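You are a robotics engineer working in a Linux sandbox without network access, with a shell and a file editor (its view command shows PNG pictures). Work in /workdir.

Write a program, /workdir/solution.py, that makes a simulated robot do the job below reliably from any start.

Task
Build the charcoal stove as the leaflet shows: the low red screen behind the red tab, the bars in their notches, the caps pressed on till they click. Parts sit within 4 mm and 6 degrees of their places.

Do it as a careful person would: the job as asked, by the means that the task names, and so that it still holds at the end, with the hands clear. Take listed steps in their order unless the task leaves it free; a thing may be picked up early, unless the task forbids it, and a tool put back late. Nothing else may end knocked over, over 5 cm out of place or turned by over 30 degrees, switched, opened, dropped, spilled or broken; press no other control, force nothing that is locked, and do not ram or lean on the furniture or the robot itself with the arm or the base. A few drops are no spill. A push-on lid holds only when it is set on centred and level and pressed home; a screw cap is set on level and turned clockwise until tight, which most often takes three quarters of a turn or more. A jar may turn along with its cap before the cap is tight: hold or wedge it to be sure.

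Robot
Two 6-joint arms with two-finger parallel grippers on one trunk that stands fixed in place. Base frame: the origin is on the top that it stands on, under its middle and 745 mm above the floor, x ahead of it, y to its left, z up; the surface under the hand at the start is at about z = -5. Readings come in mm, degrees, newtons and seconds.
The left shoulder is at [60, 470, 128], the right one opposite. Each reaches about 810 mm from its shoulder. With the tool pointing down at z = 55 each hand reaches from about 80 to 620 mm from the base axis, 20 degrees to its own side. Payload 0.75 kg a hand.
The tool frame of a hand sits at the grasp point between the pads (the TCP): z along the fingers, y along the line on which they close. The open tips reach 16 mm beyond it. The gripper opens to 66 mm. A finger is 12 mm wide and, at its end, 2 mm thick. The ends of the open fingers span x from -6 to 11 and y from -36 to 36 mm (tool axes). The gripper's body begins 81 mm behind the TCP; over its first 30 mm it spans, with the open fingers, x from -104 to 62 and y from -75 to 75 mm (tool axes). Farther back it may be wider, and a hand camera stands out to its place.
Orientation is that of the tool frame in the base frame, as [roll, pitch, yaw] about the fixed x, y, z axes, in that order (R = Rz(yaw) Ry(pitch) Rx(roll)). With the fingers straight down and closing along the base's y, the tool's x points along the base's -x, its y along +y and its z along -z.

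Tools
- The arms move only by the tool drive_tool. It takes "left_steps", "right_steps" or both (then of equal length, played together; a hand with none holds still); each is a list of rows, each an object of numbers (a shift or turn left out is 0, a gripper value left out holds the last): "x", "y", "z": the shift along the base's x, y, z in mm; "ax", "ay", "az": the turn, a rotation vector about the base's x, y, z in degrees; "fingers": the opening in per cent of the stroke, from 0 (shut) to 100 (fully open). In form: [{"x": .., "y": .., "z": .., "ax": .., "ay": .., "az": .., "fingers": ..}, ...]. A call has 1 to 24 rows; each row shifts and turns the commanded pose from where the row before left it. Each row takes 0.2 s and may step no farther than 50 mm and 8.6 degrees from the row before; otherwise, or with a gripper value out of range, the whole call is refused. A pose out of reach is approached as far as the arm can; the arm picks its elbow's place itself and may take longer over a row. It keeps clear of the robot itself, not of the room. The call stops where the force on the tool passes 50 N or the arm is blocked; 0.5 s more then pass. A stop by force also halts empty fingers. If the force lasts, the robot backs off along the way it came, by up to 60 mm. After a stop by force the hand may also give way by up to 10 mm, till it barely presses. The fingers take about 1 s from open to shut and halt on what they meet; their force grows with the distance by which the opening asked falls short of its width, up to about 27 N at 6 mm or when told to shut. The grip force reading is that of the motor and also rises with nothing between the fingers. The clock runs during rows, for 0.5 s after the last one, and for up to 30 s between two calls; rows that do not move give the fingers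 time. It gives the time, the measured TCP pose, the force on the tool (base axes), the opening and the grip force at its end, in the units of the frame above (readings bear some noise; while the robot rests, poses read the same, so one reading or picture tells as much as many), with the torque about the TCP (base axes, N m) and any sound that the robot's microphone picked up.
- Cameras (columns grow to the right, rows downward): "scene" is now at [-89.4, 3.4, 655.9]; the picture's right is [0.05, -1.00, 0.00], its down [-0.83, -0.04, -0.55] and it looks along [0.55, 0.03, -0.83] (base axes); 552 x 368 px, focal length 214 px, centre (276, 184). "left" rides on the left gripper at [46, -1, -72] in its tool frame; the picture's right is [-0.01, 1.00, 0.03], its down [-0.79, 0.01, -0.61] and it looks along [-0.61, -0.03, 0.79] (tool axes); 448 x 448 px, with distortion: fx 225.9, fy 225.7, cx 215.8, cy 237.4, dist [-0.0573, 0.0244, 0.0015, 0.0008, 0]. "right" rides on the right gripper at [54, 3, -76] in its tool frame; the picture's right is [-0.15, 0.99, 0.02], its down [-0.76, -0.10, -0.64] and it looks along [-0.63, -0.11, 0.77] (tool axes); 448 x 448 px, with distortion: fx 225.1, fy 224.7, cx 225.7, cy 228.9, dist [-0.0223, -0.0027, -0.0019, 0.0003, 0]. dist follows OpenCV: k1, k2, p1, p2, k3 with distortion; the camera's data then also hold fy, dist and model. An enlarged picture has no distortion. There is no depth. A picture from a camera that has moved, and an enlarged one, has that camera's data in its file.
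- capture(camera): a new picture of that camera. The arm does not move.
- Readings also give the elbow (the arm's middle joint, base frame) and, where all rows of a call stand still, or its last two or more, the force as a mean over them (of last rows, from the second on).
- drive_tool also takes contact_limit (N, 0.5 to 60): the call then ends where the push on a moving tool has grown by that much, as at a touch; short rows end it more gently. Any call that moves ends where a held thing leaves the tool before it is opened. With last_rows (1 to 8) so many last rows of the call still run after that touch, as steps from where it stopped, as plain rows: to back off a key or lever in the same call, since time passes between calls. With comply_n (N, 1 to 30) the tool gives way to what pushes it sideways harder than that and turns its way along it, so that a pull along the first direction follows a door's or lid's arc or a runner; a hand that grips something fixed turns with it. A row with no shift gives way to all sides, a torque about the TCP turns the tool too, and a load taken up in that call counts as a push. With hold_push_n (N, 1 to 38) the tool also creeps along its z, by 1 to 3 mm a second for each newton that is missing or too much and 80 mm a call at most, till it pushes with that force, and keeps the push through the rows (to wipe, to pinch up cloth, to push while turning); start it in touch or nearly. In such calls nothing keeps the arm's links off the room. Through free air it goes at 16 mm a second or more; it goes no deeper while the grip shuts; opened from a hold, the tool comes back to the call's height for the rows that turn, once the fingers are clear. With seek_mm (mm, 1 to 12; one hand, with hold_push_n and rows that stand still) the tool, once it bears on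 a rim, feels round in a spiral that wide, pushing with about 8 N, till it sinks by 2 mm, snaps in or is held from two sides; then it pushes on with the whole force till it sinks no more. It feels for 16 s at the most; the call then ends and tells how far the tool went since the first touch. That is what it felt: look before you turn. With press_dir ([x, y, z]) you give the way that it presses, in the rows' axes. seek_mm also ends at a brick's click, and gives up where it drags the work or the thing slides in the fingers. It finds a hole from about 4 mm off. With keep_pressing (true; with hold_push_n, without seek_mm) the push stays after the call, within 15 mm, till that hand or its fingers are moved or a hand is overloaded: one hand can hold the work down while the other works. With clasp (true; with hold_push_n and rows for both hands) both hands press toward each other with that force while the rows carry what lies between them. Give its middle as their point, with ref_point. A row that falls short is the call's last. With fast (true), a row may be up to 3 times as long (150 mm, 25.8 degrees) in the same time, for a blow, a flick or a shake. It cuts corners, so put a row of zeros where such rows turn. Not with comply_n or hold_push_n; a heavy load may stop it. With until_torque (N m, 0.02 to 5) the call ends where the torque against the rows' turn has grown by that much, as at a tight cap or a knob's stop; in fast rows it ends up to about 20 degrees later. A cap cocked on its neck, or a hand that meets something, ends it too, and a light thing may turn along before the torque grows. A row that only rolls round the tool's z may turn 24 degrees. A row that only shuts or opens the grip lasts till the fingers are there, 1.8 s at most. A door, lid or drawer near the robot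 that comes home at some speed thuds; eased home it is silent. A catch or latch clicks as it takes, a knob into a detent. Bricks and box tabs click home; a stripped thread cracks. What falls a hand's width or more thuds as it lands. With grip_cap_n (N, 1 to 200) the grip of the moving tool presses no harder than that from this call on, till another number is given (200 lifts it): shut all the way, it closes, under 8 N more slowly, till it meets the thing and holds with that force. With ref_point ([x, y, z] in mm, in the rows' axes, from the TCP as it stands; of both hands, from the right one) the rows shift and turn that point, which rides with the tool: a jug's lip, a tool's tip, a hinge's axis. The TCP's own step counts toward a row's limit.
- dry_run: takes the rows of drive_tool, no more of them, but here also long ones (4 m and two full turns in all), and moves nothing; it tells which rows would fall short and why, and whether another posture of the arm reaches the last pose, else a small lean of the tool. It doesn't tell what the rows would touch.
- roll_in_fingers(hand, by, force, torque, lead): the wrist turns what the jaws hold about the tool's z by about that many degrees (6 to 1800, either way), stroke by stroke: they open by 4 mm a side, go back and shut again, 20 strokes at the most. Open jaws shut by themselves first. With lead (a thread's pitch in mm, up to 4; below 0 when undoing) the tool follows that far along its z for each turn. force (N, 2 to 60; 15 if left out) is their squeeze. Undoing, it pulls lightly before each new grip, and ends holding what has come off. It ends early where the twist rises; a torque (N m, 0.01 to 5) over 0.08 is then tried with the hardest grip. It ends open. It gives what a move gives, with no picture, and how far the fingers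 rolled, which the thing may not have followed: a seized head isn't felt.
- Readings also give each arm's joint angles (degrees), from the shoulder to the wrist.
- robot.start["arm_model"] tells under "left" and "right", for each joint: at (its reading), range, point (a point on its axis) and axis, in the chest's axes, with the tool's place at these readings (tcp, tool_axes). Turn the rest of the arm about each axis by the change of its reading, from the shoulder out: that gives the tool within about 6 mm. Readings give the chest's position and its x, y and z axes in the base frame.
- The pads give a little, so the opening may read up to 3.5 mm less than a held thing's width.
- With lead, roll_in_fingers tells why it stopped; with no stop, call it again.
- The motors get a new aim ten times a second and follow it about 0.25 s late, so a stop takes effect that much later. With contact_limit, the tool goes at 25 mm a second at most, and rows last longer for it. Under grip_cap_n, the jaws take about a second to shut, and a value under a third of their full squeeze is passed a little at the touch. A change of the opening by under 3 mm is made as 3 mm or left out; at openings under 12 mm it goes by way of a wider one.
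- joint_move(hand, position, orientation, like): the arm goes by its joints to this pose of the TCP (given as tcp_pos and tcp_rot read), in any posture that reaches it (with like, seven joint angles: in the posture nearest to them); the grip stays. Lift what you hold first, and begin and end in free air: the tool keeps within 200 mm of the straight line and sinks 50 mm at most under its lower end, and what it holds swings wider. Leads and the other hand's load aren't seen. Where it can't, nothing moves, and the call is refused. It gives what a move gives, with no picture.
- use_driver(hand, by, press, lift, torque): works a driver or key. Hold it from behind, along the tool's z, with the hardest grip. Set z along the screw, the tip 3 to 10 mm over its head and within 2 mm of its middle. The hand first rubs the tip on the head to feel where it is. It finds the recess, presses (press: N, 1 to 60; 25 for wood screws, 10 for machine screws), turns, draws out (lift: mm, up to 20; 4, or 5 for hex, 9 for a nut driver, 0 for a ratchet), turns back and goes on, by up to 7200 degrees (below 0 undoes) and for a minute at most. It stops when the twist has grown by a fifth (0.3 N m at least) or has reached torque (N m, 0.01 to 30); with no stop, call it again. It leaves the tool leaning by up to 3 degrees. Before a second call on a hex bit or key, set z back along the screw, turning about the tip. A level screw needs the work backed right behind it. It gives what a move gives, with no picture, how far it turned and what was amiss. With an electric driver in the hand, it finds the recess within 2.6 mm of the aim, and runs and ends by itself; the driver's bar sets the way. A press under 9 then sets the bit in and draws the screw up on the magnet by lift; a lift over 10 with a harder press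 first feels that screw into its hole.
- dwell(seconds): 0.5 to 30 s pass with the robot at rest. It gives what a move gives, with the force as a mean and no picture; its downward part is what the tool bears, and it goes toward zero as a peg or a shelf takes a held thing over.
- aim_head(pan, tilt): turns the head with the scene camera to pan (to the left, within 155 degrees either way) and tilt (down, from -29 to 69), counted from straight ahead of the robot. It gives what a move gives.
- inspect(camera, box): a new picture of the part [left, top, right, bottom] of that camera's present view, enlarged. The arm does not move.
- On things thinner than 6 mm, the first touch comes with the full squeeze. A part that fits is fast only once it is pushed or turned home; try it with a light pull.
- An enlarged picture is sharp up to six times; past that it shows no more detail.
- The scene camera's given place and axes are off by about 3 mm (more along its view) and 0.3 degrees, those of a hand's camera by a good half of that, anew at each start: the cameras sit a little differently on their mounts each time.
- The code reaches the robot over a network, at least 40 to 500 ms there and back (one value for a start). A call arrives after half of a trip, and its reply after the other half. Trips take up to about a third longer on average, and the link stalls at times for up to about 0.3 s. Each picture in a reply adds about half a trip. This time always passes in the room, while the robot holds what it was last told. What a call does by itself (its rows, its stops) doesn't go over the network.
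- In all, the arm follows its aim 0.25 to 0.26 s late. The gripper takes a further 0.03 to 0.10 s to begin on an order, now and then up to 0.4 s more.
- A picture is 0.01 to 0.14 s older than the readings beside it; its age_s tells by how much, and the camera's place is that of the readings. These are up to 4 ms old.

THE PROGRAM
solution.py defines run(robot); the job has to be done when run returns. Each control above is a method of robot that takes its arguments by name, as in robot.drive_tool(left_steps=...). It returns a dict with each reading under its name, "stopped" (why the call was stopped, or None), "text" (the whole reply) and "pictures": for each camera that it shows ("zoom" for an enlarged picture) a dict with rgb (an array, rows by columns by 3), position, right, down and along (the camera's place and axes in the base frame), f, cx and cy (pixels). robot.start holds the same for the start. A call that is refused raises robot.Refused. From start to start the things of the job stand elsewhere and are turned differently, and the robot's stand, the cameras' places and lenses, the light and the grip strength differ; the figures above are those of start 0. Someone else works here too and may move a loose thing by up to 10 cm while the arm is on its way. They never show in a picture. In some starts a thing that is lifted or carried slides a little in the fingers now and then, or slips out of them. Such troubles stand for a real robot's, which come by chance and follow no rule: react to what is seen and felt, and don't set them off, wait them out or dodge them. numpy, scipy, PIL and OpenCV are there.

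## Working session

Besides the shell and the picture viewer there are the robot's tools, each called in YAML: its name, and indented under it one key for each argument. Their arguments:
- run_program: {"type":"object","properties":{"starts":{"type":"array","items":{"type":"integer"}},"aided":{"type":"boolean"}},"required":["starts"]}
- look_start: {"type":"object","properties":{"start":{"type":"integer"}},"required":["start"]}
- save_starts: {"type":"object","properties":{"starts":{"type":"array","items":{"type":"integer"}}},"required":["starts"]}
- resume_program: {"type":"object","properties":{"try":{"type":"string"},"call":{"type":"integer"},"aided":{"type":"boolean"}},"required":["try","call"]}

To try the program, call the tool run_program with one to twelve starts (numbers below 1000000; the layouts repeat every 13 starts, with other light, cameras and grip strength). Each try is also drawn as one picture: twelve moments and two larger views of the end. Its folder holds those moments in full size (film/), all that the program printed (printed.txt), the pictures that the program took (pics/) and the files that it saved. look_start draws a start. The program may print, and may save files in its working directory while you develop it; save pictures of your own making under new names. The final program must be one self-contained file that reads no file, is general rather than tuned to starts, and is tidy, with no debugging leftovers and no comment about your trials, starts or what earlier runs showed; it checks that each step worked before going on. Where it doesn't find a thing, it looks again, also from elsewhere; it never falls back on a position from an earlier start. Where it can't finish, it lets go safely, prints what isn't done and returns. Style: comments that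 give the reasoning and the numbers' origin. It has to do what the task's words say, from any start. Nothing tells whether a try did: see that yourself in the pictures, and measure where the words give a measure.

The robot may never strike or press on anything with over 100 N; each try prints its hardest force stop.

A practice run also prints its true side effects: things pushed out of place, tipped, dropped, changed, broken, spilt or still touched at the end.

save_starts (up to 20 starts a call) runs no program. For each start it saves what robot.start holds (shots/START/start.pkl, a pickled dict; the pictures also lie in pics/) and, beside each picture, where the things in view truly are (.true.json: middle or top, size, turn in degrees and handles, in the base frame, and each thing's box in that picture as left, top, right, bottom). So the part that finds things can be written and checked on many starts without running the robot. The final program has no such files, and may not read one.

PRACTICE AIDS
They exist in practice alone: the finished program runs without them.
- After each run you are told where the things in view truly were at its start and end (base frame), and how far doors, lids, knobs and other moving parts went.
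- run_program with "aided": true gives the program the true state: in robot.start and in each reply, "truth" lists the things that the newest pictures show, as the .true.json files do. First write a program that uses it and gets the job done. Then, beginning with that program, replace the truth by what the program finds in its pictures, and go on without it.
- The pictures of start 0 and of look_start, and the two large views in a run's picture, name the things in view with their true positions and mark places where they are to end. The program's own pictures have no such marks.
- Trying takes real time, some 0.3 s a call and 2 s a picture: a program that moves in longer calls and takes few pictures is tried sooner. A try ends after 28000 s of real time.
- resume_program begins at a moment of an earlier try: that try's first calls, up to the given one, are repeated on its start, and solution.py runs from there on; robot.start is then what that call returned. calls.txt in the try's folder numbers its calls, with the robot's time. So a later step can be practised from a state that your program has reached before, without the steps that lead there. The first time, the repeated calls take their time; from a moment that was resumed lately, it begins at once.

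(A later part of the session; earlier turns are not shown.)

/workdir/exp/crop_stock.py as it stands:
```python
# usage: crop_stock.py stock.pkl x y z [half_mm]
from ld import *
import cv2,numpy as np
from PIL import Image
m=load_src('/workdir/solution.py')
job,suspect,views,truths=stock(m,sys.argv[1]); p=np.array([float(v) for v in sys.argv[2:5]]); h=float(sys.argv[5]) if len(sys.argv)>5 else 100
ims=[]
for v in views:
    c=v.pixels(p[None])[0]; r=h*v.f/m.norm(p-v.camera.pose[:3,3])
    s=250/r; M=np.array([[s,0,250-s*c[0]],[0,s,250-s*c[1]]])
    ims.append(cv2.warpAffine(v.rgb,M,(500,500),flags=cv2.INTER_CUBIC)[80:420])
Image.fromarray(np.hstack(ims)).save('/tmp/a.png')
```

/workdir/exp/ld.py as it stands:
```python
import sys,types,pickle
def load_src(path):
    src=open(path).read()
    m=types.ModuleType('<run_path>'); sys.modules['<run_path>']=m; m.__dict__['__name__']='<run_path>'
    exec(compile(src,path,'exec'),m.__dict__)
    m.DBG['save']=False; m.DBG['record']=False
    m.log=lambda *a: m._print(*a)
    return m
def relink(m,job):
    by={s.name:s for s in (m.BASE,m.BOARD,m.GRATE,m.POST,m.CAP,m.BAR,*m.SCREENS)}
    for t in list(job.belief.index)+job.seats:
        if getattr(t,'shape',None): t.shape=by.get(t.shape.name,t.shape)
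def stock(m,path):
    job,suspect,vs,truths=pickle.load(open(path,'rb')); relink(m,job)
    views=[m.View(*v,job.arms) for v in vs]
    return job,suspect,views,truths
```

run_program:
  starts: [50,51,52,53,54,55,56,57,58,59,60,61]
  aided: true

```text
start 50: the program ran to its end; ended at 1717 s after 1142 calls; force stops 0; side effects: none; picture: runs/027_start50/film.png
truly, at the start (base frame, mm): coal grate middle [108.0, 200.0, 13.0], turned 1.0 degrees; coal grate middle [280.0, 338.0, 13.0], turned 111.0 degrees; low screen middle [472.0, 376.0, 32.0], turned 101.0 degrees; notched screen middle [510.0, 384.0, 55.0], turned -79.0 degrees; notched screen middle [550.0, 392.0, 55.0], turned -79.0 degrees; tall screen middle [591.0, 400.0, 55.0], turned -79.0 degrees; grooved post middle [448.0, -118.0, 70.0], turned 98.0 degrees; grooved post middle [456.0, -182.0, 70.0], turned 9.0 degrees; grooved post middle [465.0, -245.0, 70.0], turned -175.0 degrees; grooved post middle [474.0, -309.0, 70.0], turned 98.0 degrees; pot bar middle [231.0, -238.0, 19.0], turned 100.0 degrees; pot bar middle [260.0, -227.0, 19.0], turned 99.0 degrees; pot bar middle [318.0, -237.0, 19.0], turned 112.0 degrees; post cap middle [378.0, -119.0, 12.0], turned -128.0 degrees; post cap middle [360.0, -211.0, 12.0], turned 26.0 degrees; post cap middle [376.0, -255.0, 12.0], turned -51.0 degrees
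truly, at the end (base frame, mm): coal grate middle [339.0, 129.0, 32.0], turned 91.0 degrees; coal grate middle [340.0, 44.0, 32.0], turned 91.0 degrees; low screen middle [237.0, 85.0, 61.0], turned 91.0 degrees; notched screen middle [339.0, 190.0, 84.0], turned 0.0 degrees; notched screen middle [341.0, -18.0, 84.0], turned 0.0 degrees; tall screen middle [443.0, 88.0, 84.0], turned -89.0 degrees; grooved post middle [237.0, -19.0, 79.0], turned 180.0 degrees; grooved post middle [235.0, 188.0, 79.0], turned 1.0 degrees; grooved post middle [442.0, 191.0, 79.0], turned -90.0 degrees; grooved post middle [444.0, -16.0, 79.0], turned 91.0 degrees; pot bar middle [340.0, 85.0, 129.0], turned 91.0 degrees; pot bar middle [391.0, 86.0, 129.0], turned 91.0 degrees; pot bar middle [288.0, 87.0, 129.0], turned 91.0 degrees; post cap middle [237.0, -19.0, 144.0], turned -107.0 degrees; post cap middle [442.0, 191.0, 144.0], turned -65.0 degrees; post cap middle [235.0, 188.0, 144.0], turned -105.0 degrees
Setback: injected drop
Setback: injected drop
Setback: injected drop
Setback: injected drop
Setback: injected drop
Setback: injected drop
Setback: the cap is not where it was
Setback: injected drop
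Setback: stopped in row 4 (right hand): the held thing left the tool; the commanded pose is now the measured one
Setback: injected drop
The stove is built.

start 51: the program ran to its end; ended at 1659 s after 1145 calls; force stops 0; side effects: none; picture: runs/027_start51/film.png
truly, at the start (base frame, mm): coal grate middle [258.0, 300.0, 17.0], turned 73.0 degrees; coal grate middle [266.0, 456.0, 17.0], turned -152.0 degrees; low screen middle [431.0, 461.0, 34.0], turned -97.0 degrees; notched screen middle [466.0, 457.0, 55.0], turned -97.0 degrees; notched screen middle [503.0, 452.0, 55.0], turned -97.0 degrees; tall screen middle [540.0, 447.0, 55.0], turned -97.0 degrees; grooved post middle [436.0, -95.0, 69.0], turned -93.0 degrees; grooved post middle [433.0, -153.0, 69.0], turned 87.0 degrees; grooved post middle [429.0, -211.0, 69.0], turned 87.0 degrees; grooved post middle [426.0, -269.0, 69.0], turned 91.0 degrees; pot bar middle [208.0, -170.0, 22.0], turned 87.0 degrees; pot bar middle [256.0, -176.0, 22.0], turned 80.0 degrees; pot bar middle [299.0, -160.0, 22.0], turned -95.0 degrees; post cap middle [363.0, -91.0, 16.0], turned 59.0 degrees; post cap middle [377.0, -132.0, 16.0], turned -105.0 degrees; post cap middle [356.0, -193.0, 16.0], turned -47.0 degrees
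truly, at the end (base frame, mm): coal grate middle [384.0, 55.0, 34.0], turned -97.0 degrees; coal grate middle [395.0, 132.0, 34.0], turned 83.0 degrees; low screen middle [296.0, 105.0, 60.0], turned 83.0 degrees; notched screen middle [401.0, 187.0, 81.0], turned 173.0 degrees; notched screen middle [377.0, 0.0, 81.0], turned -8.0 degrees; tall screen middle [483.0, 82.0, 81.0], turned -97.0 degrees; grooved post middle [285.0, 12.0, 76.0], turned -97.0 degrees; grooved post middle [495.0, 175.0, 76.0], turned 172.0 degrees; grooved post middle [308.0, 198.0, 76.0], turned 173.0 degrees; grooved post middle [472.0, -12.0, 76.0], turned -7.0 degrees; pot bar middle [436.0, 86.0, 122.0], turned 83.0 degrees; pot bar middle [389.0, 92.0, 122.0], turned 83.0 degrees; pot bar middle [343.0, 98.0, 122.0], turned -97.0 degrees; post cap middle [472.0, -12.0, 136.0], turned -29.0 degrees; post cap middle [285.0, 12.0, 135.0], turned -96.0 degrees; post cap middle [309.0, 198.0, 137.0], turned 84.0 degrees
Setback: injected drop
Setback: injected drop
Setback: stopped in row 4 (left hand): the held thing left the tool; the commanded pose is now the measured one
Setback: injected drop
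Setback: injected drop
Setback: injected drop
Setback: injected drop
Setback: injected drop
Setback: injected drop
The stove is built.

start 52: the program ran to its end; ended at 1934 s after 1209 calls; force stops 0; side effects: none; picture: runs/027_start52/film.png
truly, at the start (base frame, mm): coal grate middle [310.0, 311.0, 15.0], turned 82.0 degrees; coal grate middle [321.0, 451.0, 15.0], turned 56.0 degrees; low screen middle [478.0, 376.0, 34.0], turned 86.0 degrees; notched screen middle [516.0, 374.0, 57.0], turned -94.0 degrees; notched screen middle [600.0, 367.0, 57.0], turned -94.0 degrees; tall screen middle [558.0, 370.0, 57.0], turned -94.0 degrees; grooved post middle [388.0, -165.0, 72.0], turned 81.0 degrees; grooved post middle [377.0, -229.0, 72.0], turned 81.0 degrees; grooved post middle [367.0, -293.0, 72.0], turned 81.0 degrees; grooved post middle [357.0, -357.0, 72.0], turned -6.0 degrees; pot bar middle [127.0, -221.0, 20.0], turned 81.0 degrees; pot bar middle [170.0, -224.0, 20.0], turned 76.0 degrees; pot bar middle [225.0, -231.0, 20.0], turned 80.0 degrees; post cap middle [313.0, -172.0, 14.0], turned -133.0 degrees; post cap middle [295.0, -235.0, 14.0], turned -114.0 degrees; post cap middle [297.0, -282.0, 14.0], turned 138.0 degrees
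truly, at the end (base frame, mm): coal grate middle [349.0, 41.0, 34.0], turned -92.0 degrees; coal grate middle [353.0, 129.0, 34.0], turned 88.0 degrees; low screen middle [248.0, 87.0, 63.0], turned 88.0 degrees; notched screen middle [347.0, -21.0, 87.0], turned -2.0 degrees; notched screen middle [355.0, 189.0, 87.0], turned 178.0 degrees; tall screen middle [457.0, 81.0, 87.0], turned -92.0 degrees; grooved post middle [452.0, -24.0, 81.0], turned 179.0 degrees; grooved post middle [243.0, -17.0, 81.0], turned 88.0 degrees; grooved post middle [251.0, 192.0, 81.0], turned -2.0 degrees; grooved post middle [459.0, 185.0, 81.0], turned 88.0 degrees; pot bar middle [351.0, 84.0, 132.0], turned -92.0 degrees; pot bar middle [403.0, 80.0, 132.0], turned -92.0 degrees; pot bar middle [298.0, 85.0, 132.0], turned 88.0 degrees; post cap middle [459.0, 185.0, 147.0], turned -143.0 degrees; post cap middle [452.0, -24.0, 147.0], turned 180.0 degrees; post cap middle [251.0, 192.0, 147.0], turned 38.0 degrees
Setback: injected drop
Setback: stopped in row 5 (left hand): the held thing left the tool; the commanded pose is now the measured one
Setback: injected drop
Setback: injected drop
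Setback: injected drop
Setback: injected drop
Setback: injected drop
Setback: the cap is not where it was
Setback: the fingers do not get round the cap
Setback: the fingers do not get round the cap
The stove is built.

start 53: the program ran to its end; ended at 2345 s after 1599 calls; force stops 0; side effects: none; picture: runs/027_start53/film.png
truly, at the start (base frame, mm): coal grate middle [151.0, 332.0, 13.0], turned 96.0 degrees; coal grate middle [280.0, 465.0, 13.0], turned -96.0 degrees; low screen middle [433.0, 465.0, 31.0], turned 73.0 degrees; notched screen middle [547.0, 431.0, 54.0], turned -107.0 degrees; notched screen middle [508.0, 442.0, 54.0], turned -107.0 degrees; tall screen middle [469.0, 454.0, 54.0], turned -107.0 degrees; grooved post middle [377.0, -118.0, 69.0], turned 86.0 degrees; grooved post middle [373.0, -181.0, 69.0], turned 85.0 degrees; grooved post middle [369.0, -244.0, 69.0], turned 86.0 degrees; grooved post middle [365.0, -307.0, 69.0], turned 86.0 degrees; pot bar middle [130.0, -197.0, 18.0], turned 86.0 degrees; pot bar middle [176.0, -200.0, 18.0], turned 96.0 degrees; pot bar middle [235.0, -197.0, 18.0], turned 90.0 degrees; post cap middle [268.0, -139.0, 12.0], turned 48.0 degrees; post cap middle [299.0, -194.0, 12.0], turned 38.0 degrees; post cap middle [277.0, -243.0, 12.0], turned 47.0 degrees
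truly, at the end (base frame, mm): coal grate middle [352.0, 142.0, 31.0], turned 93.0 degrees; coal grate middle [357.0, 56.0, 31.0], turned -87.0 degrees; low screen middle [254.0, 93.0, 60.0], turned -87.0 degrees; notched screen middle [349.0, 201.0, 83.0], turned -177.0 degrees; notched screen middle [359.0, -2.0, 83.0], turned 2.0 degrees; tall screen middle [457.0, 104.0, 83.0], turned -87.0 degrees; grooved post middle [451.0, 206.0, 77.0], turned 93.0 degrees; grooved post middle [258.0, -7.0, 77.0], turned 93.0 degrees; grooved post middle [461.0, 3.0, 77.0], turned 4.0 degrees; grooved post middle [248.0, 195.0, 77.0], turned -177.0 degrees; pot bar middle [404.0, 101.0, 127.0], turned 93.0 degrees; pot bar middle [354.0, 99.0, 127.0], turned 93.0 degrees; pot bar middle [303.0, 98.0, 127.0], turned 93.0 degrees; post cap middle [451.0, 206.0, 141.0], turned -129.0 degrees; post cap middle [248.0, 195.0, 141.0], turned 89.0 degrees; post cap middle [461.0, 3.0, 141.0], turned -178.0 degrees
Setback: injected drop
Setback: injected drop
Setback: injected drop
Setback: injected drop
Setback: injected drop
Setback: injected drop
Setback: injected drop
Setback: the cap is not where it was
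Setback: injected drop
Setback: the cap is not where it was
Setback: injected drop
Setback: no cap is found
Setback: no cap is found
Setback: no cap is found
Setback: no cap is found
Not done: front right cap

start 54: the program ran to its end; ended at 1508 s after 958 calls; force stops 0; side effects: none; picture: runs/027_start54/film.png
truly, at the start (base frame, mm): coal grate middle [275.0, 460.0, 15.0], turned 91.0 degrees; coal grate middle [221.0, 632.0, 15.0], turned -77.0 degrees; low screen middle [427.0, 553.0, 34.0], turned 112.0 degrees; notched screen middle [464.0, 567.0, 58.0], turned -68.0 degrees; notched screen middle [503.0, 583.0, 58.0], turned -68.0 degrees; tall screen middle [542.0, 599.0, 58.0], turned -68.0 degrees; grooved post middle [505.0, 47.0, 73.0], turned 178.0 degrees; grooved post middle [505.0, -19.0, 73.0], turned -84.0 degrees; grooved post middle [505.0, -84.0, 73.0], turned 90.0 degrees; grooved post middle [506.0, -150.0, 73.0], turned 90.0 degrees; pot bar middle [253.0, -36.0, 20.0], turned 90.0 degrees; pot bar middle [296.0, -42.0, 20.0], turned 99.0 degrees; pot bar middle [364.0, -27.0, 20.0], turned 96.0 degrees; post cap middle [435.0, 34.0, 14.0], turned -47.0 degrees; post cap middle [440.0, -31.0, 14.0], turned 167.0 degrees; post cap middle [409.0, -87.0, 14.0], turned 130.0 degrees
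truly, at the end (base frame, mm): coal grate middle [365.0, 291.0, 34.0], turned 91.0 degrees; coal grate middle [364.0, 203.0, 34.0], turned -89.0 degrees; low screen middle [259.0, 247.0, 64.0], turned 91.0 degrees; notched screen middle [363.0, 353.0, 88.0], turned -179.0 degrees; notched screen middle [366.0, 142.0, 88.0], turned 1.0 degrees; tall screen middle [471.0, 249.0, 88.0], turned -89.0 degrees; grooved post middle [472.0, 143.0, 82.0], turned 91.0 degrees; grooved post middle [261.0, 140.0, 82.0], turned 1.0 degrees; grooved post middle [258.0, 352.0, 82.0], turned -179.0 degrees; grooved post middle [469.0, 355.0, 82.0], turned -179.0 degrees; pot bar middle [417.0, 247.0, 134.0], turned 91.0 degrees; pot bar middle [364.0, 247.0, 134.0], turned 91.0 degrees; pot bar middle [312.0, 246.0, 134.0], turned 91.0 degrees; post cap middle [469.0, 355.0, 149.0], turned -75.0 degrees; post cap middle [261.0, 140.0, 149.0], turned 168.0 degrees; post cap middle [258.0, 352.0, 149.0], turned 167.0 degrees
Setback: stopped in row 4 (left hand): the held thing left the tool; the commanded pose is now the measured one
Setback: the tall screen is not where it was
Setback: injected drop
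Setback: injected drop
Setback: stopped in row 1 (left hand): the held thing left the tool; the commanded pose is now the measured one
Setback: injected drop
Setback: injected drop
The stove is built.

start 55: the program ran to its end; ended at 2763 s after 1412 calls; force stops 0; side effects: none; picture: runs/027_start55/film.png
truly, at the start (base frame, mm): coal grate middle [278.0, 310.0, 14.0], turned 100.0 degrees; coal grate middle [253.0, 511.0, 14.0], turned -13.0 degrees; low screen middle [447.0, 458.0, 32.0], turned 90.0 degrees; notched screen middle [567.0, 457.0, 55.0], turned -90.0 degrees; notched screen middle [485.0, 458.0, 55.0], turned -90.0 degrees; tall screen middle [526.0, 457.0, 55.0], turned -90.0 degrees; grooved post middle [482.0, -81.0, 70.0], turned -173.0 degrees; grooved post middle [488.0, -144.0, 70.0], turned -85.0 degrees; grooved post middle [494.0, -207.0, 70.0], turned 0.0 degrees; grooved post middle [500.0, -270.0, 70.0], turned 96.0 degrees; pot bar middle [248.0, -173.0, 19.0], turned 102.0 degrees; pot bar middle [299.0, -205.0, 19.0], turned 103.0 degrees; pot bar middle [346.0, -180.0, 19.0], turned 92.0 degrees; post cap middle [413.0, -77.0, 13.0], turned -43.0 degrees; post cap middle [414.0, -144.0, 13.0], turned -141.0 degrees; post cap middle [417.0, -230.0, 13.0], turned -54.0 degrees
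truly, at the end (base frame, mm): coal grate middle [354.0, 154.0, 32.0], turned 92.0 degrees; coal grate middle [356.0, 68.0, 32.0], turned -89.0 degrees; low screen middle [253.0, 108.0, 61.0], turned 92.0 degrees; notched screen middle [353.0, 214.0, 84.0], turned -178.0 degrees; notched screen middle [358.0, 9.0, 84.0], turned 2.0 degrees; tall screen middle [457.0, 114.0, 84.0], turned -88.0 degrees; grooved post middle [255.0, 6.0, 78.0], turned -88.0 degrees; grooved post middle [249.0, 211.0, 78.0], turned 1.0 degrees; grooved post middle [460.0, 12.0, 78.0], turned -88.0 degrees; grooved post middle [454.0, 217.0, 78.0], turned -88.0 degrees; pot bar middle [355.0, 111.0, 129.0], turned -88.0 degrees; pot bar middle [407.0, 114.0, 129.0], turned 91.0 degrees; pot bar middle [304.0, 111.0, 129.0], turned 92.0 degrees; post cap middle [460.0, 12.0, 143.0], turned -81.0 degrees; post cap middle [249.0, 211.0, 143.0], turned -104.0 degrees; post cap middle [454.0, 217.0, 143.0], turned 148.0 degrees
Setback: injected drop
Setback: injected drop
Setback: injected drop
Setback: injected drop
Setback: injected drop
Setback: injected drop
Setback: the cap does not sit right
Setback: the cap is not where it was
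Trying again: the cap does not go in
Trying again: the cap does not go in
Setback: the cap had to be put back
Setback: the cap is not where it was
Setback: the cap does not sit right
The stove is built.

start 56: the program ran to its end; ended at 1430 s after 993 calls; force stops 0; side effects: none; picture: runs/027_start56/film.png
truly, at the start (base frame, mm): coal grate middle [360.0, 498.0, 20.0], turned -177.0 degrees; coal grate middle [231.0, 622.0, 20.0], turned 100.0 degrees; low screen middle [474.0, 578.0, 39.0], turned 71.0 degrees; notched screen middle [511.0, 565.0, 63.0], turned -109.0 degrees; notched screen middle [592.0, 538.0, 63.0], turned -109.0 degrees; tall screen middle [552.0, 552.0, 63.0], turned -109.0 degrees; grooved post middle [461.0, 28.0, 78.0], turned 86.0 degrees; grooved post middle [457.0, -38.0, 78.0], turned -179.0 degrees; grooved post middle [453.0, -104.0, 78.0], turned 86.0 degrees; grooved post middle [449.0, -170.0, 78.0], turned 86.0 degrees; pot bar middle [201.0, -55.0, 25.0], turned 86.0 degrees; pot bar middle [251.0, -44.0, 25.0], turned -91.0 degrees; pot bar middle [289.0, -75.0, 25.0], turned 89.0 degrees; post cap middle [387.0, 9.0, 19.0], turned 31.0 degrees; post cap middle [352.0, -43.0, 19.0], turned -141.0 degrees; post cap middle [361.0, -118.0, 19.0], turned 79.0 degrees
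truly, at the end (base frame, mm): coal grate middle [366.0, 196.0, 39.0], turned 89.0 degrees; coal grate middle [370.0, 284.0, 39.0], turned 89.0 degrees; low screen middle [261.0, 242.0, 69.0], turned -91.0 degrees; notched screen middle [366.0, 135.0, 93.0], turned -1.0 degrees; notched screen middle [370.0, 347.0, 93.0], turned 0.0 degrees; tall screen middle [475.0, 239.0, 93.0], turned 89.0 degrees; grooved post middle [473.0, 133.0, 87.0], turned 179.0 degrees; grooved post middle [260.0, 135.0, 87.0], turned -91.0 degrees; grooved post middle [263.0, 349.0, 87.0], turned 179.0 degrees; grooved post middle [476.0, 346.0, 87.0], turned -91.0 degrees; pot bar middle [421.0, 239.0, 139.0], turned 89.0 degrees; pot bar middle [368.0, 240.0, 139.0], turned -91.0 degrees; pot bar middle [315.0, 241.0, 139.0], turned 89.0 degrees; post cap middle [476.0, 346.0, 154.0], turned 70.0 degrees; post cap middle [473.0, 133.0, 154.0], turned -109.0 degrees; post cap middle [263.0, 349.0, 154.0], turned 60.0 degrees
Setback: injected drop
Setback: injected drop
Setback: injected drop
Setback: injected drop
Setback: injected drop
Setback: injected drop
The stove is built.

start 57: the program ran to its end; ended at 2123 s after 1254 calls; force stops 0; side effects: none; picture: runs/027_start57/film.png
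truly, at the start (base frame, mm): coal grate middle [67.0, 190.0, 18.0], turned -96.0 degrees; coal grate middle [179.0, 331.0, 18.0], turned 90.0 degrees; low screen middle [457.0, 431.0, 36.0], turned 89.0 degrees; notched screen middle [494.0, 430.0, 58.0], turned -91.0 degrees; notched screen middle [534.0, 429.0, 58.0], turned -91.0 degrees; tall screen middle [574.0, 428.0, 58.0], turned -91.0 degrees; grooved post middle [511.0, -82.0, 73.0], turned 102.0 degrees; grooved post middle [524.0, -142.0, 73.0], turned 102.0 degrees; grooved post middle [536.0, -203.0, 73.0], turned 102.0 degrees; grooved post middle [549.0, -264.0, 73.0], turned 102.0 degrees; pot bar middle [300.0, -196.0, 23.0], turned 106.0 degrees; pot bar middle [340.0, -196.0, 23.0], turned 101.0 degrees; pot bar middle [390.0, -208.0, 23.0], turned 97.0 degrees; post cap middle [434.0, -103.0, 17.0], turned 70.0 degrees; post cap middle [425.0, -140.0, 17.0], turned 102.0 degrees; post cap middle [442.0, -229.0, 17.0], turned 63.0 degrees
truly, at the end (base frame, mm): coal grate middle [376.0, 55.0, 36.0], turned -85.0 degrees; coal grate middle [368.0, 137.0, 36.0], turned -85.0 degrees; low screen middle [272.0, 88.0, 64.0], turned 95.0 degrees; notched screen middle [380.0, -4.0, 86.0], turned -175.0 degrees; notched screen middle [363.0, 197.0, 86.0], turned -175.0 degrees; tall screen middle [472.0, 105.0, 86.0], turned -85.0 degrees; grooved post middle [280.0, -12.0, 81.0], turned -175.0 degrees; grooved post middle [480.0, 5.0, 81.0], turned 95.0 degrees; grooved post middle [263.0, 187.0, 81.0], turned -175.0 degrees; grooved post middle [462.0, 205.0, 81.0], turned -175.0 degrees; pot bar middle [372.0, 97.0, 130.0], turned 95.0 degrees; pot bar middle [421.0, 102.0, 130.0],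 turned 95.0 degrees; pot bar middle [321.0, 94.0, 130.0], turned 95.0 degrees; post cap middle [480.0, 4.0, 145.0], turned -89.0 degrees; post cap middle [263.0, 187.0, 144.0], turned 72.0 degrees; post cap middle [462.0, 206.0, 144.0], turned -128.0 degrees
Setback: injected drop
Setback: stopped in row 4 (right hand): the held thing left the tool; the commanded pose is now the measured one
Setback: injected drop
Setback: injected drop
Setback: injected drop
Setback: injected drop
Setback: injected drop
Setback: injected drop
Not done: back right cap (no click heard)

start 58: the program ran to its end; ended at 3540 s after 2673 calls; force stops 0; side effects: none; picture: runs/027_start58/film.png
truly, at the start (base frame, mm): coal grate middle [321.0, 417.0, 12.0], turned -101.0 degrees; coal grate middle [333.0, 572.0, 12.0], turned 100.0 degrees; low screen middle [511.0, 494.0, 30.0], turned 79.0 degrees; notched screen middle [549.0, 486.0, 53.0], turned -101.0 degrees; notched screen middle [629.0, 470.0, 53.0], turned -101.0 degrees; tall screen middle [589.0, 478.0, 53.0], turned -101.0 degrees; grooved post middle [423.0, -47.0, 68.0], turned 82.0 degrees; grooved post middle [414.0, -110.0, 68.0], turned 82.0 degrees; grooved post middle [405.0, -173.0, 68.0], turned 82.0 degrees; grooved post middle [395.0, -236.0, 68.0], turned 82.0 degrees; pot bar middle [167.0, -107.0, 17.0], turned -98.0 degrees; pot bar middle [219.0, -93.0, 17.0], turned 79.0 degrees; pot bar middle [266.0, -105.0, 17.0], turned 84.0 degrees; post cap middle [348.0, -47.0, 10.0], turned -56.0 degrees; post cap middle [350.0, -97.0, 10.0], turned 152.0 degrees; post cap middle [333.0, -138.0, 10.0], turned 153.0 degrees
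truly, at the end (base frame, mm): coal grate middle [385.0, 204.0, 30.0], turned -97.0 degrees; coal grate middle [375.0, 119.0, 30.0], turned 83.0 degrees; low screen middle [277.0, 173.0, 59.0], turned -97.0 degrees; notched screen middle [365.0, 56.0, 82.0], turned -7.0 degrees; notched screen middle [391.0, 263.0, 82.0], turned -7.0 degrees; tall screen middle [481.0, 149.0, 82.0], turned 83.0 degrees; grooved post middle [263.0, 70.0, 76.0], turned 83.0 degrees; grooved post middle [468.0, 44.0, 76.0], turned -7.0 degrees; grooved post middle [290.0, 276.0, 76.0], turned 173.0 degrees; grooved post middle [494.0, 250.0, 76.0], turned 173.0 degrees; pot bar middle [378.0, 161.0, 126.0], turned -97.0 degrees; pot bar middle [429.0, 155.0, 126.0], turned -97.0 degrees; pot bar middle [327.0, 168.0, 126.0], turned 83.0 degrees; post cap middle [267.0, -100.0, 10.0], turned -55.0 degrees; post cap middle [350.0, -97.0, 10.0], turned 152.0 degrees; post cap middle [333.0, -138.0, 10.0], turned 153.0 degrees
Setback: injected drop
Setback: injected drop
Setback: injected drop
Setback: injected drop
Trying again: the bar does not go in
Trying again: the bar does not go in
Setback: the bar had to be put back
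Trying again: the bar does not go in
Trying again: the bar does not go in
Setback: the bar had to be put back
Trying again: the bar does not go in
Trying again: the bar does not go in
Setback: the bar had to be put back
Trying again: the bar does not go in
Trying again: the bar does not go in
Setback: the left hand cannot reach that far
Trying again: the bar does not go in
Trying again: the left hand cannot reach that far
Setback: the left hand cannot reach that far
Setback: the bar is not where it was
Setback: injected drop
Setback: injected drop
Setback: the cap is not where it was
Trying again: the cap does not go in
Trying again: the cap does not go in
Setback: the cap had to be put back
Trying again: the cap does not go in
Trying again: the cap does not go in
Setback: the cap had to be put back
Trying again: the cap does not go in
Trying again: the cap does not go in
Setback: the cap had to be put back
Trying again: the cap does not go in
Trying again: the cap does not go in
Setback: the cap had to be put back
Not done: back right cap, front left cap, front right cap

start 59: the program ran to its end; ended at 1791 s after 1118 calls; force stops 0; side effects: none; picture: runs/027_start59/film.png
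truly, at the start (base frame, mm): coal grate middle [13.0, 282.0, 10.0], turned -101.0 degrees; coal grate middle [229.0, 321.0, 10.0], turned -5.0 degrees; low screen middle [332.0, 487.0, 29.0], turned 72.0 degrees; notched screen middle [368.0, 475.0, 52.0], turned -108.0 degrees; notched screen middle [446.0, 449.0, 52.0], turned -108.0 degrees; tall screen middle [407.0, 462.0, 52.0], turned -108.0 degrees; grooved post middle [431.0, -114.0, 66.0], turned 5.0 degrees; grooved post middle [442.0, -176.0, 66.0], turned 100.0 degrees; grooved post middle [453.0, -239.0, 66.0], turned 105.0 degrees; grooved post middle [465.0, -301.0, 66.0], turned 100.0 degrees; pot bar middle [208.0, -251.0, 15.0], turned 100.0 degrees; pot bar middle [257.0, -254.0, 15.0], turned 100.0 degrees; pot bar middle [299.0, -235.0, 15.0], turned 100.0 degrees; post cap middle [363.0, -141.0, 9.0], turned 93.0 degrees; post cap middle [349.0, -196.0, 9.0], turned -152.0 degrees; post cap middle [353.0, -286.0, 9.0], turned -80.0 degrees
truly, at the end (base frame, mm): coal grate middle [305.0, 50.0, 29.0], turned 105.0 degrees; coal grate middle [282.0, 132.0, 29.0], turned 105.0 degrees; low screen middle [195.0, 64.0, 57.0], turned -75.0 degrees; notched screen middle [322.0, -7.0, 80.0], turned 15.0 degrees; notched screen middle [267.0, 189.0, 80.0], turned -164.0 degrees; tall screen middle [393.0, 118.0, 80.0], turned -75.0 degrees; grooved post middle [222.0, -35.0, 75.0], turned 105.0 degrees; grooved post middle [365.0, 216.0, 75.0], turned 16.0 degrees; grooved post middle [419.0, 20.0, 75.0], turned 105.0 degrees; grooved post middle [168.0, 162.0, 75.0], turned 15.0 degrees; pot bar middle [344.0, 104.0, 125.0], turned -75.0 degrees; pot bar middle [294.0, 92.0, 125.0],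 turned -75.0 degrees; pot bar middle [246.0, 76.0, 125.0], turned 106.0 degrees; post cap middle [419.0, 20.0, 139.0], turned 161.0 degrees; post cap middle [168.0, 162.0, 139.0], turned -146.0 degrees; post cap middle [222.0, -35.0, 139.0], turned -27.0 degrees
Setback: injected drop
Setback: injected drop
Setback: injected drop
Setback: injected drop
Setback: the cap is not where it was
Setback: the cap is not where it was
Setback: injected drop
Setback: injected drop
The stove is built.

start 60: the program ran to its end; ended at 2199 s after 1122 calls; force stops 0; side effects: none; picture: runs/027_start60/film.png
truly, at the start (base frame, mm): coal grate middle [310.0, 285.0, 18.0], turned -86.0 degrees; coal grate middle [279.0, 465.0, 18.0], turned -21.0 degrees; low screen middle [463.0, 395.0, 37.0], turned 107.0 degrees; notched screen middle [500.0, 406.0, 60.0], turned -73.0 degrees; notched screen middle [579.0, 430.0, 60.0], turned -73.0 degrees; tall screen middle [539.0, 418.0, 60.0], turned -73.0 degrees; grooved post middle [442.0, -118.0, 75.0], turned 92.0 degrees; grooved post middle [444.0, -182.0, 75.0], turned 92.0 degrees; grooved post middle [446.0, -246.0, 75.0], turned 176.0 degrees; grooved post middle [447.0, -310.0, 75.0], turned 96.0 degrees; pot bar middle [194.0, -244.0, 23.0], turned 96.0 degrees; pot bar middle [240.0, -230.0, 23.0], turned 97.0 degrees; pot bar middle [287.0, -234.0, 23.0], turned 97.0 degrees; post cap middle [381.0, -121.0, 17.0], turned 145.0 degrees; post cap middle [357.0, -160.0, 17.0], turned 103.0 degrees; post cap middle [359.0, -223.0, 17.0], turned 19.0 degrees
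truly, at the end (base frame, mm): coal grate middle [362.0, 56.0, 37.0], turned -88.0 degrees; coal grate middle [359.0, 143.0, 37.0], turned -88.0 degrees; low screen middle [258.0, 96.0, 66.0], turned 91.0 degrees; notched screen middle [365.0, -5.0, 89.0], turned -179.0 degrees; notched screen middle [358.0, 203.0, 89.0], turned -179.0 degrees; tall screen middle [465.0, 102.0, 89.0], turned -89.0 degrees; grooved post middle [260.0, -7.0, 83.0], turned 91.0 degrees; grooved post middle [255.0, 200.0, 83.0], turned -178.0 degrees; grooved post middle [468.0, -1.0, 83.0], turned 92.0 degrees; grooved post middle [462.0, 205.0, 83.0], turned 92.0 degrees; pot bar middle [413.0, 101.0, 134.0], turned -88.0 degrees; pot bar middle [309.0, 98.0, 134.0], turned 92.0 degrees; pot bar middle [361.0, 99.0, 134.0], turned 92.0 degrees; post cap middle [468.0, -1.0, 149.0], turned 54.0 degrees; post cap middle [462.0, 205.0, 149.0], turned 63.0 degrees; post cap middle [260.0, -7.0, 149.0], turned 3.0 degrees
Setback: injected drop
Setback: injected drop
Setback: injected drop
Setback: the bar is not where it was
Setback: injected drop
Setback: injected drop
Setback: injected drop
Setback: injected drop
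The stove is built.

start 61: the program ran to its end; ended at 1527 s after 1059 calls; force stops 0; side effects: none; picture: runs/027_start61/film.png
truly, at the start (base frame, mm): coal grate middle [336.0, 225.0, 11.0], turned -99.0 degrees; coal grate middle [317.0, 418.0, 11.0], turned 5.0 degrees; low screen middle [468.0, 354.0, 29.0], turned 78.0 degrees; notched screen middle [506.0, 347.0, 52.0], turned -102.0 degrees; notched screen middle [586.0, 330.0, 52.0], turned -102.0 degrees; tall screen middle [546.0, 338.0, 52.0], turned -102.0 degrees; grooved post middle [462.0, -197.0, 67.0], turned 86.0 degrees; grooved post middle [458.0, -260.0, 67.0], turned 2.0 degrees; grooved post middle [455.0, -324.0, 67.0], turned 90.0 degrees; grooved post middle [452.0, -387.0, 67.0], turned 87.0 degrees; pot bar middle [224.0, -281.0, 16.0], turned 88.0 degrees; pot bar middle [275.0, -280.0, 16.0], turned 95.0 degrees; pot bar middle [311.0, -292.0, 16.0], turned 99.0 degrees; post cap middle [381.0, -198.0, 10.0], turned 176.0 degrees; post cap middle [394.0, -249.0, 10.0], turned -133.0 degrees; post cap middle [370.0, -313.0, 10.0], turned 174.0 degrees
truly, at the end (base frame, mm): coal grate middle [368.0, -21.0, 29.0], turned 89.0 degrees; coal grate middle [371.0, 65.0, 29.0], turned 89.0 degrees; low screen middle [268.0, 24.0, 58.0], turned 90.0 degrees; notched screen middle [369.0, -81.0, 81.0], turned 180.0 degrees; notched screen middle [371.0, 125.0, 81.0], turned 0.0 degrees; tall screen middle [473.0, 22.0, 81.0], turned -91.0 degrees; grooved post middle [266.0, -79.0, 76.0], turned 89.0 degrees; grooved post middle [473.0, 124.0, 76.0], turned 179.0 degrees; grooved post middle [268.0, 125.0, 76.0], turned 179.0 degrees; grooved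 post middle [470.0, -81.0, 76.0], turned 89.0 degrees; pot bar middle [421.0, 22.0, 126.0], turned -91.0 degrees; pot bar middle [318.0, 22.0, 126.0], turned 89.0 degrees; pot bar middle [369.0, 23.0, 126.0], turned -91.0 degrees; post cap middle [470.0, -81.0, 140.0], turned 152.0 degrees; post cap middle [268.0, 125.0, 140.0], turned 7.0 degrees; post cap middle [473.0, 124.0, 140.0], turned -166.0 degrees
Setback: injected drop
Setback: injected drop
Setback: injected drop
Setback: injected drop
Setback: the cap does not sit right
Setback: injected drop
Setback: injected drop
Setback: injected drop
The stove is built.
```

```bash
cd /workdir; grep "PRINT\|INJECT\|hunted\| plan \|placed" runs/027_start58/log.txt | cut -c1-170 | sed -n '24,75p'
```

```text
[368] placed 0.96 [0.2 0.1 -0.9 0.2 0. -0.8] False est-true [-2.2 -4.6 -0.] yaw -0.4 tilt 0.1/0
[368] plan front right post -> front right post right [420. -52. 2.] 20 [0 0 70] -22 1.63
[396] placed 0.88 [-0.1 0. -0.5 -0.1 0. -0.6] False est-true [-2.8 -4.6 0.2] yaw -0.3 tilt 0.1/0
[396] plan back tall screen -> back tall screen left [591. 473. 5.] 16 [0. 0. 73.] 22 1.89
[435] placed 0.89 [0.7 -0.2 1. 1. -0.2 0.8] False est-true [-2.5 -5.8 1.2] yaw -0.3 tilt 0.1/0
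[435] plan right notched screen -> right notched screen left [549. 481. 5.] 16 [0. 0. 73.] 22 0.63
[475] placed 0.87 [0.9 -0.3 0.9 0.9 0.1 0.6] False est-true [-3.3 -4.9 1.] yaw -0.5 tilt 0.1/0
[475] plan left notched screen -> left notched screen left [632. 465. 5.] 16 [0. 0. 73.] 12 3.25
[514] placed 0.85 [0.4 1.2 0.9 0.4 0.9 0.7] False est-true [-2.4 -4.6 1.1] yaw -0.3 tilt 0.1/0
[514] plan front low screen -> front low screen left [509. 489. 5.] 16 [0. 0. 28.] 0 0.63
[553] placed 0.96 [1.1 -0. 0.3 0.5 0. 1.2] False est-true [-2.7 -4. 1.] yaw -0.6 tilt 0.4/0
[553] plan back bar -> back bar left [164. -111. 11.] 2 [0. 0. 7.5] -30 1.77
[563] INJECT bar 8 [308.3 -17.8 176.4]
[566] PRINT Setback: injected drop
[625] plan back bar -> back bar left [212. -93. 23.] 0 [0. 0. 7.1] -22 1.74
[638] INJECT bar 16 [430.1 150.2 152.4]
[641] PRINT Setback: injected drop
[667] hunted bar [429.4 156.2 133.2] [0. 0. 1.] est-true [-2.6 -4.8 0.3] yaw -0.1 tilt 0.0/0
[750] plan back bar -> back bar left [429. 156. 133.] 0 [0. 0. 6.] 0 0.02
[814] PRINT Trying again: the bar does not go in
[864] PRINT Trying again: the bar does not go in
[879] placed 0.97 [-2.1 -2. -0.5 -1. -2.1 -0.3] False est-true [-2.5 -4.5 0.] yaw -0.4 tilt 1.2/0
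[881] PRINT Setback: the bar had to be put back
[907] hunted post [464.7 42.8 10.4] [-0. -0.1 1.] est-true [-2.6 -4.7 -0.1] yaw 0.2 tilt 3.0/3
[910] hunted bar [427.4 153.7 132.9] [-0. -0. 1.] est-true [-2.6 -4.3 0.] yaw -0.3 tilt 0.1/0
[956] plan back bar -> back bar left [427. 154. 133.] 0 [0. 0. 6.6] -12 0.16
[1017] PRINT Trying again: the bar does not go in
[1064] PRINT Trying again: the bar does not go in
[1075] placed 0.97 [0.8 -0.7 -0.8 -0.7 -0.6 -1.3] False est-true [-2.8 -4.9 -0.2] yaw -0.0 tilt 0.1/0
[1077] PRINT Setback: the bar had to be put back
[1103] hunted bar [427.2 153.2 132.6] [-0. -0. 1.] est-true [-2.8 -4.8 -0.3] yaw 0.0 tilt 0.1/0
[1168] hunted bar [473.3 154.5 75.] [-0.7 0. 0.7] est-true [41.1 11.6 -46.5] yaw 2.3 tilt 43.1/0
[1168] plan back bar -> back bar left [427. 153. 133.] 0 [0. 0. 6.6] 12 0.27
[1225] PRINT Trying again: the bar does not go in
[1272] PRINT Trying again: the bar does not go in
[1290] placed 0.81 [-0.8 -3.9 0.4 -0.8 -3.9 0.2] False est-true [-2.9 -4.7 0.3] yaw 0.0 tilt 1.3/0
[1292] PRINT Setback: the bar had to be put back
[1317] hunted bar [426.2 149.3 133.2] [-0. -0. 1.] est-true [-2.8 -4.7 0.4] yaw 0.2 tilt 0.0/0
[1320] hunted bar [465.4 155.6 85.4] [-0.7 0.1 0.7] est-true [32.2 20.4 -36.1] yaw -2.3 tilt 43.0/0
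[1320] plan back bar -> back bar left [426. 149. 133.] 0 [0. 0. 7.1] 22 0.66
[1374] PRINT Trying again: the bar does not go in
[1422] PRINT Trying again: the bar does not go in
[1439] placed 0.47 [1.4 2.8 -0.9 -3. 3.8 -16.8] False est-true [-2.4 24.6 42.8] yaw -1.0 tilt 4.8/27
[1440] PRINT Setback: the left hand cannot reach that far
[1466] hunted bar [433.9 214.4 116.8] [-0. -0.1 1.] est-true [-2.2 -4.2 -0.1] yaw -0.5 tilt 4.9/5
[1469] hunted bar [423.8 119.9 82.3] [0.1 0.4 0.9] est-true [-3.8 -4.4 0.8] yaw -0.2 tilt 26.7/27
[1469] plan back bar -> back bar left [434. 214. 117.] 2 [0. 0. 7.1] -22 1.08
[1527] PRINT Trying again: the bar does not go in
[1569] PRINT Trying again: the left hand cannot reach that far
[1586] placed 0.97 [1.8 6.9 2.1 1.5 7.5 -4.] False est-true [-1.8 -4.9 -0.] yaw -0.5 tilt 6.6/7
[1587] PRINT Setback: the left hand cannot reach that far
[1613] hunted bar [435.4 221.9 115.8] [-0. -0.1 1.] est-true [-1.7 -4.8 -0.1] yaw -0.3 tilt 6.6/7
```

```bash
cd /workdir && awk -F'[][]' '$2>=566 && $2<=625' runs/027_start58/log.txt | grep -v " mv \|fit#" | cut -c1-170 | grep -v "stock \(grate\|post\|.*screen\|cap\)" | head -40; ls runs/027_start58 | grep stock | tr '\n' ' '; cd exp; export OMP_NUM_THREADS=1; python3 crop_stock.py ../runs/027_start58/stock$(ls ../runs/027_start58 | grep stock | sed 's/stock//;s/.pkl//' | sort -n | awk '$1>566' | head -1).pkl 260 -80 0 190
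```

```text
[566] PRINT Setback: injected drop
[589] time 911.7 1124.39 104.69
[589] stock bar [212.5 -93. 23.2] 1586 0.51 0.84 est-true [-7.5 -0.1 12.4] yaw 1.8 tilt 0.2/0
[589] stock bar [262.5 -109. 11.] 1412 0.98 0.0 est-true [-3.5 -4. 0.2] yaw -0.2 tilt 0.0/0
[589] candidate bar [374.1 -453.4 -3.7] [0.6 -0.1 -0.8] 1966 0.74
[589] candidate bar [373.4 -448.4 2.] [1. -0.2 0.2] 1957 0.69
[589] candidate bar [373.3 -448.8 2.] [1. -0.2 0.2] 1957 0.69
[589] candidate bar [372.4 -461.1 -3.7] [-0.6 0.1 0.8] 1989 0.72
[589] candidate bar [375.3 -439.2 2.] [-0.2 0. 1.] 1932 0.68
[589] candidate bar [375.8 -445.1 -3.7] [0.8 -0.2 0.6] 1946 0.75
[589] candidate bar [370.8 -461. 1.8] [-1. 0.2 -0.2] 1988 0.7
[619] candidate bar [377.5 283. 204.5] [0.2 0.7 0.6] 813 0.56
[619] candidate bar [348.2 187. 210.4] [-0.3 -1. -0.] 1320 0.55
[625] plan back bar -> back bar left [212. -93. 23.] 0 [0. 0. 7.1] -22 1.74
stock1100.pkl stock123.pkl stock1314.pkl stock1463.pkl stock1610.pkl stock1665.pkl stock1729.pkl stock1830.pkl stock184.pkl stock1997.pkl stock2168.pkl stock2353.pkl stock2513.pkl stock589.pkl stock664.pkl stock88.pkl stock904.pkl 
```

View /tmp/a.png

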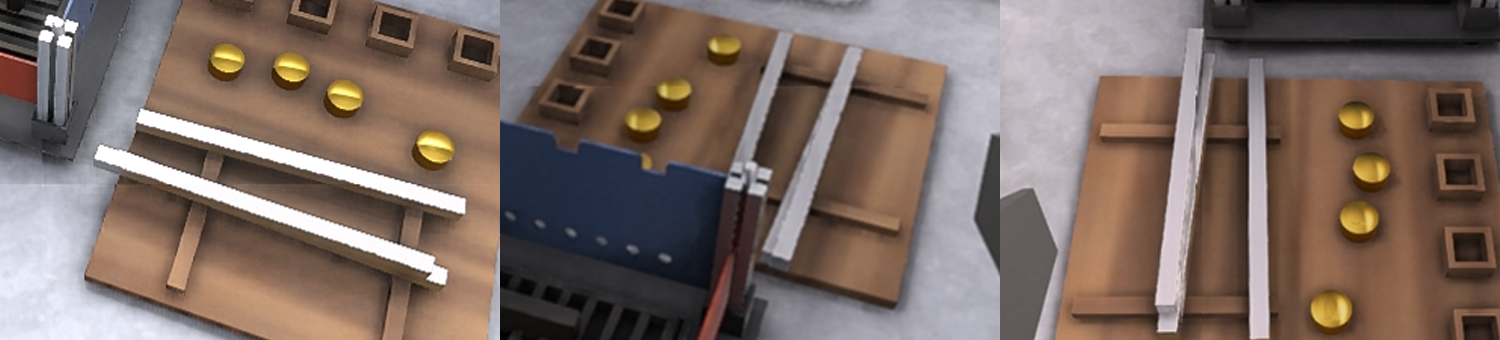

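```bash
cd /workdir && grep "PRINT\|INJECT\|hunted\| plan \|placed" runs/027_start58/log.txt | cut -c1-170 | grep -A22 "plan back left cap" | head -26; echo; awk -F'[][]' '$2>=2020 && $2<=2060' runs/027_start58/log.txt | grep -v "fit#\|stock" | cut -c1-175 | head -40
```

```text
[1793] plan back left cap -> way station right [298. -208. 2.] 4 [0 0 8] -12 0.49
[1805] INJECT cap 1 [309.2 -209.3 83.6]
[1808] PRINT Setback: injected drop
[1864] hunted cap [299.9 -206.9 2.4] [0. -0. 1.] est-true [-33. -68.9 0.1] yaw 10.8 tilt 0.2/0
[1864] plan back tall screen -> back tall screen left [470. 150. 33.] 102 [0. 0. 73.] 30 3.46
[1900] placed 0.88 [1.1 0.5 0.9 0.9 0.5 0.9] False est-true [-2.5 -5.1 -0.1] yaw -0.5 tilt 0.1/0
[1900] plan back left cap -> way station right [300. -207. 2.] 2 [0 0 8] 0 0.93
[1921] placed 0.97 [-0.7 0. 0.3 -0.6 0.1 0.2] False est-true [-228.6 107.1 -10.4] yaw -3.9 tilt 0.1/0
[1921] plan back left cap -> back left cap left [119. 60. -8.] 0 [0 0 8] 0 0.05
[1969] placed 0.94 [0.1 0.2 -0.4 0.3 -0. -0.1] True est-true [142.9 291.9 130.3] yaw -41.8 tilt 0.4/0
[1969] plan back right cap -> back right cap left [345. -51. 2.] 4 [0 0 8] -30 5.46
[1974] PRINT Setback: the cap is not where it was
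[2000] hunted cap [265.3 -105.7 2.3] [-0. -0. 1.] est-true [-2.8 -4.8 0.] yaw 15.6 tilt 1.0/0
[2000] plan front bar -> front bar left [324. 160. 120.] 12 [0. 0. 7.5] 30 1.71
[2022] placed 0.95 [-0.2 0.3 0.2 -0.1 0.3 0.7] False est-true [-2.1 -4.5 0.3] yaw -0.4 tilt 0.9/0
[2022] plan back right cap -> back right cap left [265. -106. 2.] 2 [0 0 8] -30 3.91
[2078] PRINT Trying again: the cap does not go in
[2127] PRINT Trying again: the cap does not go in
[2143] placed 0.94 [-0.7 0.1 -0.2 -0.6 0.1 -0.1] False est-true [-3.2 -4.7 -0.2] yaw 16.3 tilt 0.1/0
[2145] PRINT Setback: the cap had to be put back
[2207] hunted cap [263.7 -105.5 2.3] [-0. 0. 1.] est-true [-3.3 -4.5 -0.1] yaw 40.5 tilt 0.2/0
[2207] plan back right cap -> back right cap left [264. -106. 2.] 2 [0 0 8] -30 4.23
[2261] PRINT Trying again: the cap does not go in
[2311] PRINT Trying again: the cap does not go in
[2328] placed 0.93 [-0.7 0.2 -0.5 -0.8 0.4 -0.4] False est-true [-3. -4.3 -0.3] yaw 41.0 tilt 0.1/0
[2330] PRINT Setback: the cap had to be put back

[2022] placed 0.95 [-0.2 0.3 0.2 -0.1 0.3 0.7] False est-true [-2.1 -4.5 0.3] yaw -0.4 tilt 0.9/0
[2022] plan back right cap -> back right cap left [265. -106. 2.] 2 [0 0 8] -30 3.91
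[2024] mv l n=20 [-75.1 -266.6 -115.3] err [-2.2 -0.3 -0.9] [-0.1 -0.1 -0.2] F [0. -2. 4.] w 25.7
[2026] seen [-0.6 0.7 -0.1 0.2 0.6 -0.1] est-true [-3.7 -4.8 -0.1] yaw 15.5 tilt 0.5/0
[2028] mv l n=3 [5.4 -8.5 -12.6] err [-1.8 1.3 -1.1] [-0.2 -0.2 -0.2] F [-3. 12. 2.] w 42.9
[2029] mv l n=3 [5.7 -10.6 -16.1] err [-1.4 0.9 0.3] [0. 0. -0.1] F [-5. 14. 4.] w 42.9
[2030] grip 25.4 26.6 33.2 [0.9 -5. -0.6 0.3 0.1 -0.1]
[2031] mv lT n=3 [-0. 0. 18.] err [-1.1 0.9 -5.7] [0.6 0.4 -0.] F [1. -1. -7.] w 25.4
[2032] mv l n=14 [203.8 147.2 146.5] err [1.7 -0.3 -4.2] [0.2 0.5 -0.] F [11. -14. 1.] w 25.4
[2035] inhand [-0.2 -0.1 0.1 -0.3 -0.2 0.1] 0.79 misfit [1.6 0.4 23.7 1.6 0.5 24.] est-true [-2.9 -4.8 -0.7] yaw 16.6 tilt 0.9/1
[2036] mv l n=2 [-1.9 -0.4 -7.8] err [2. -0.8 -0.9] [-0. 0.2 -0.2] F [9. -11. 2.] w 25.4
[2037] mv l n=4 [-2. 0.8 0.9] err [1.1 0.1 -0.8] [0.2 -0.1 -0.2] F [1. -0. 4.] w 25.4
[2038] mv lT n=6 [-1.2 -0.1 -16.4] err [2.5 -1.7 9.7] [-1.1 -0.9 0.3] F [5. -5. 14.] w 25.4
[2041] inhand [-0. 0. 0.1 0. -0.1 -0.1] 0.77 misfit [2.6 -1.9 9.2 2.5 -2. 8.4] est-true [-3.2 -5.1 -0.7] yaw 16.8 tilt 1.2/1
[2042] mv l n=6 [-2.3 1.6 19.5] err [-0.6 -0.4 -2.2] [0.1 0.2 0.2] F [-9. 9. -4.] w 25.4
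[2043] mv l n=2 [0.6 0.4 -9.8] err [0.2 0.3 -1.] [-0.1 -0.1 -0.1] F [1. -3. 3.] w 25.4
[2044] mv lT n=6 [-0.2 -0.3 -16.2] err [2.5 -1.7 9.7] [-1.2 -1. 0.3] F [3. -3. 12.] w 25.4
[2047] inhand [0. -0. -0. -0. -0. -0.] 0.78 misfit [2.9 -2. 9.3 2.7 -2.1 8.4] est-true [-2.9 -5.1 -0.7] yaw 16.9 tilt 1.4/1
[2048] mv l n=6 [-2.5 1.7 19.5] err [-1.6 -0.4 -4.5] [0.4 0.3 0.] F [-8. 8. -4.] w 25.4
[2049] mv l n=2 [0.6 1.1 -7.5] err [0.2 -0.1 -0.6] [-0.1 0.3 0.2] F [10. -12. 2.] w 25.4
[2050] mv lT n=6 [-0.2 0.1 -16.6] err [2.9 -1.5 9.4] [-0.9 -1.1 0.3] F [6. -5. 12.] w 25.4
[2053] inhand [-0.1 -0. 0.2 -0. 0.1 0.] 0.78 misfit [2.4 -0.8 9.3 2.2 -0.9 8.3] est-true [-2.4 -5. -0.7] yaw 16.9 tilt 1.5/1
[2054] mv l n=6 [-1.9 0.6 19.6] err [0.1 0.1 -1.2] [-0.1 -0.2 0.1] F [-7. 8. -4.] w 25.4
[2055] mv l n=2 [-1.1 -0.8 -10.8] err [-0.2 -0.7 0.6] [0.2 -0.2 -0.2] F [1. -0. 4.] w 25.4
[2056] mv lT n=6 [0.2 0.7 -17.8] err [2.5 -1.9 9.9] [-1.1 -0.9 0.2] F [4. -6. 13.] w 25.4
[2059] inhand [0.1 0. -0.2 0. -0.1 0.] 0.76 misfit [1.8 -3.1 9.2 1.7 -3.2 8.4] est-true [-3. -5.2 -0.7] yaw 16.8 tilt 1.2/1
[2060] mv l n=6 [-1.5 2.8 19.6] err [-0.3 0.1 -1.8] [0.2 0. 0.1] F [1. -2. -7.] w 25.4
```

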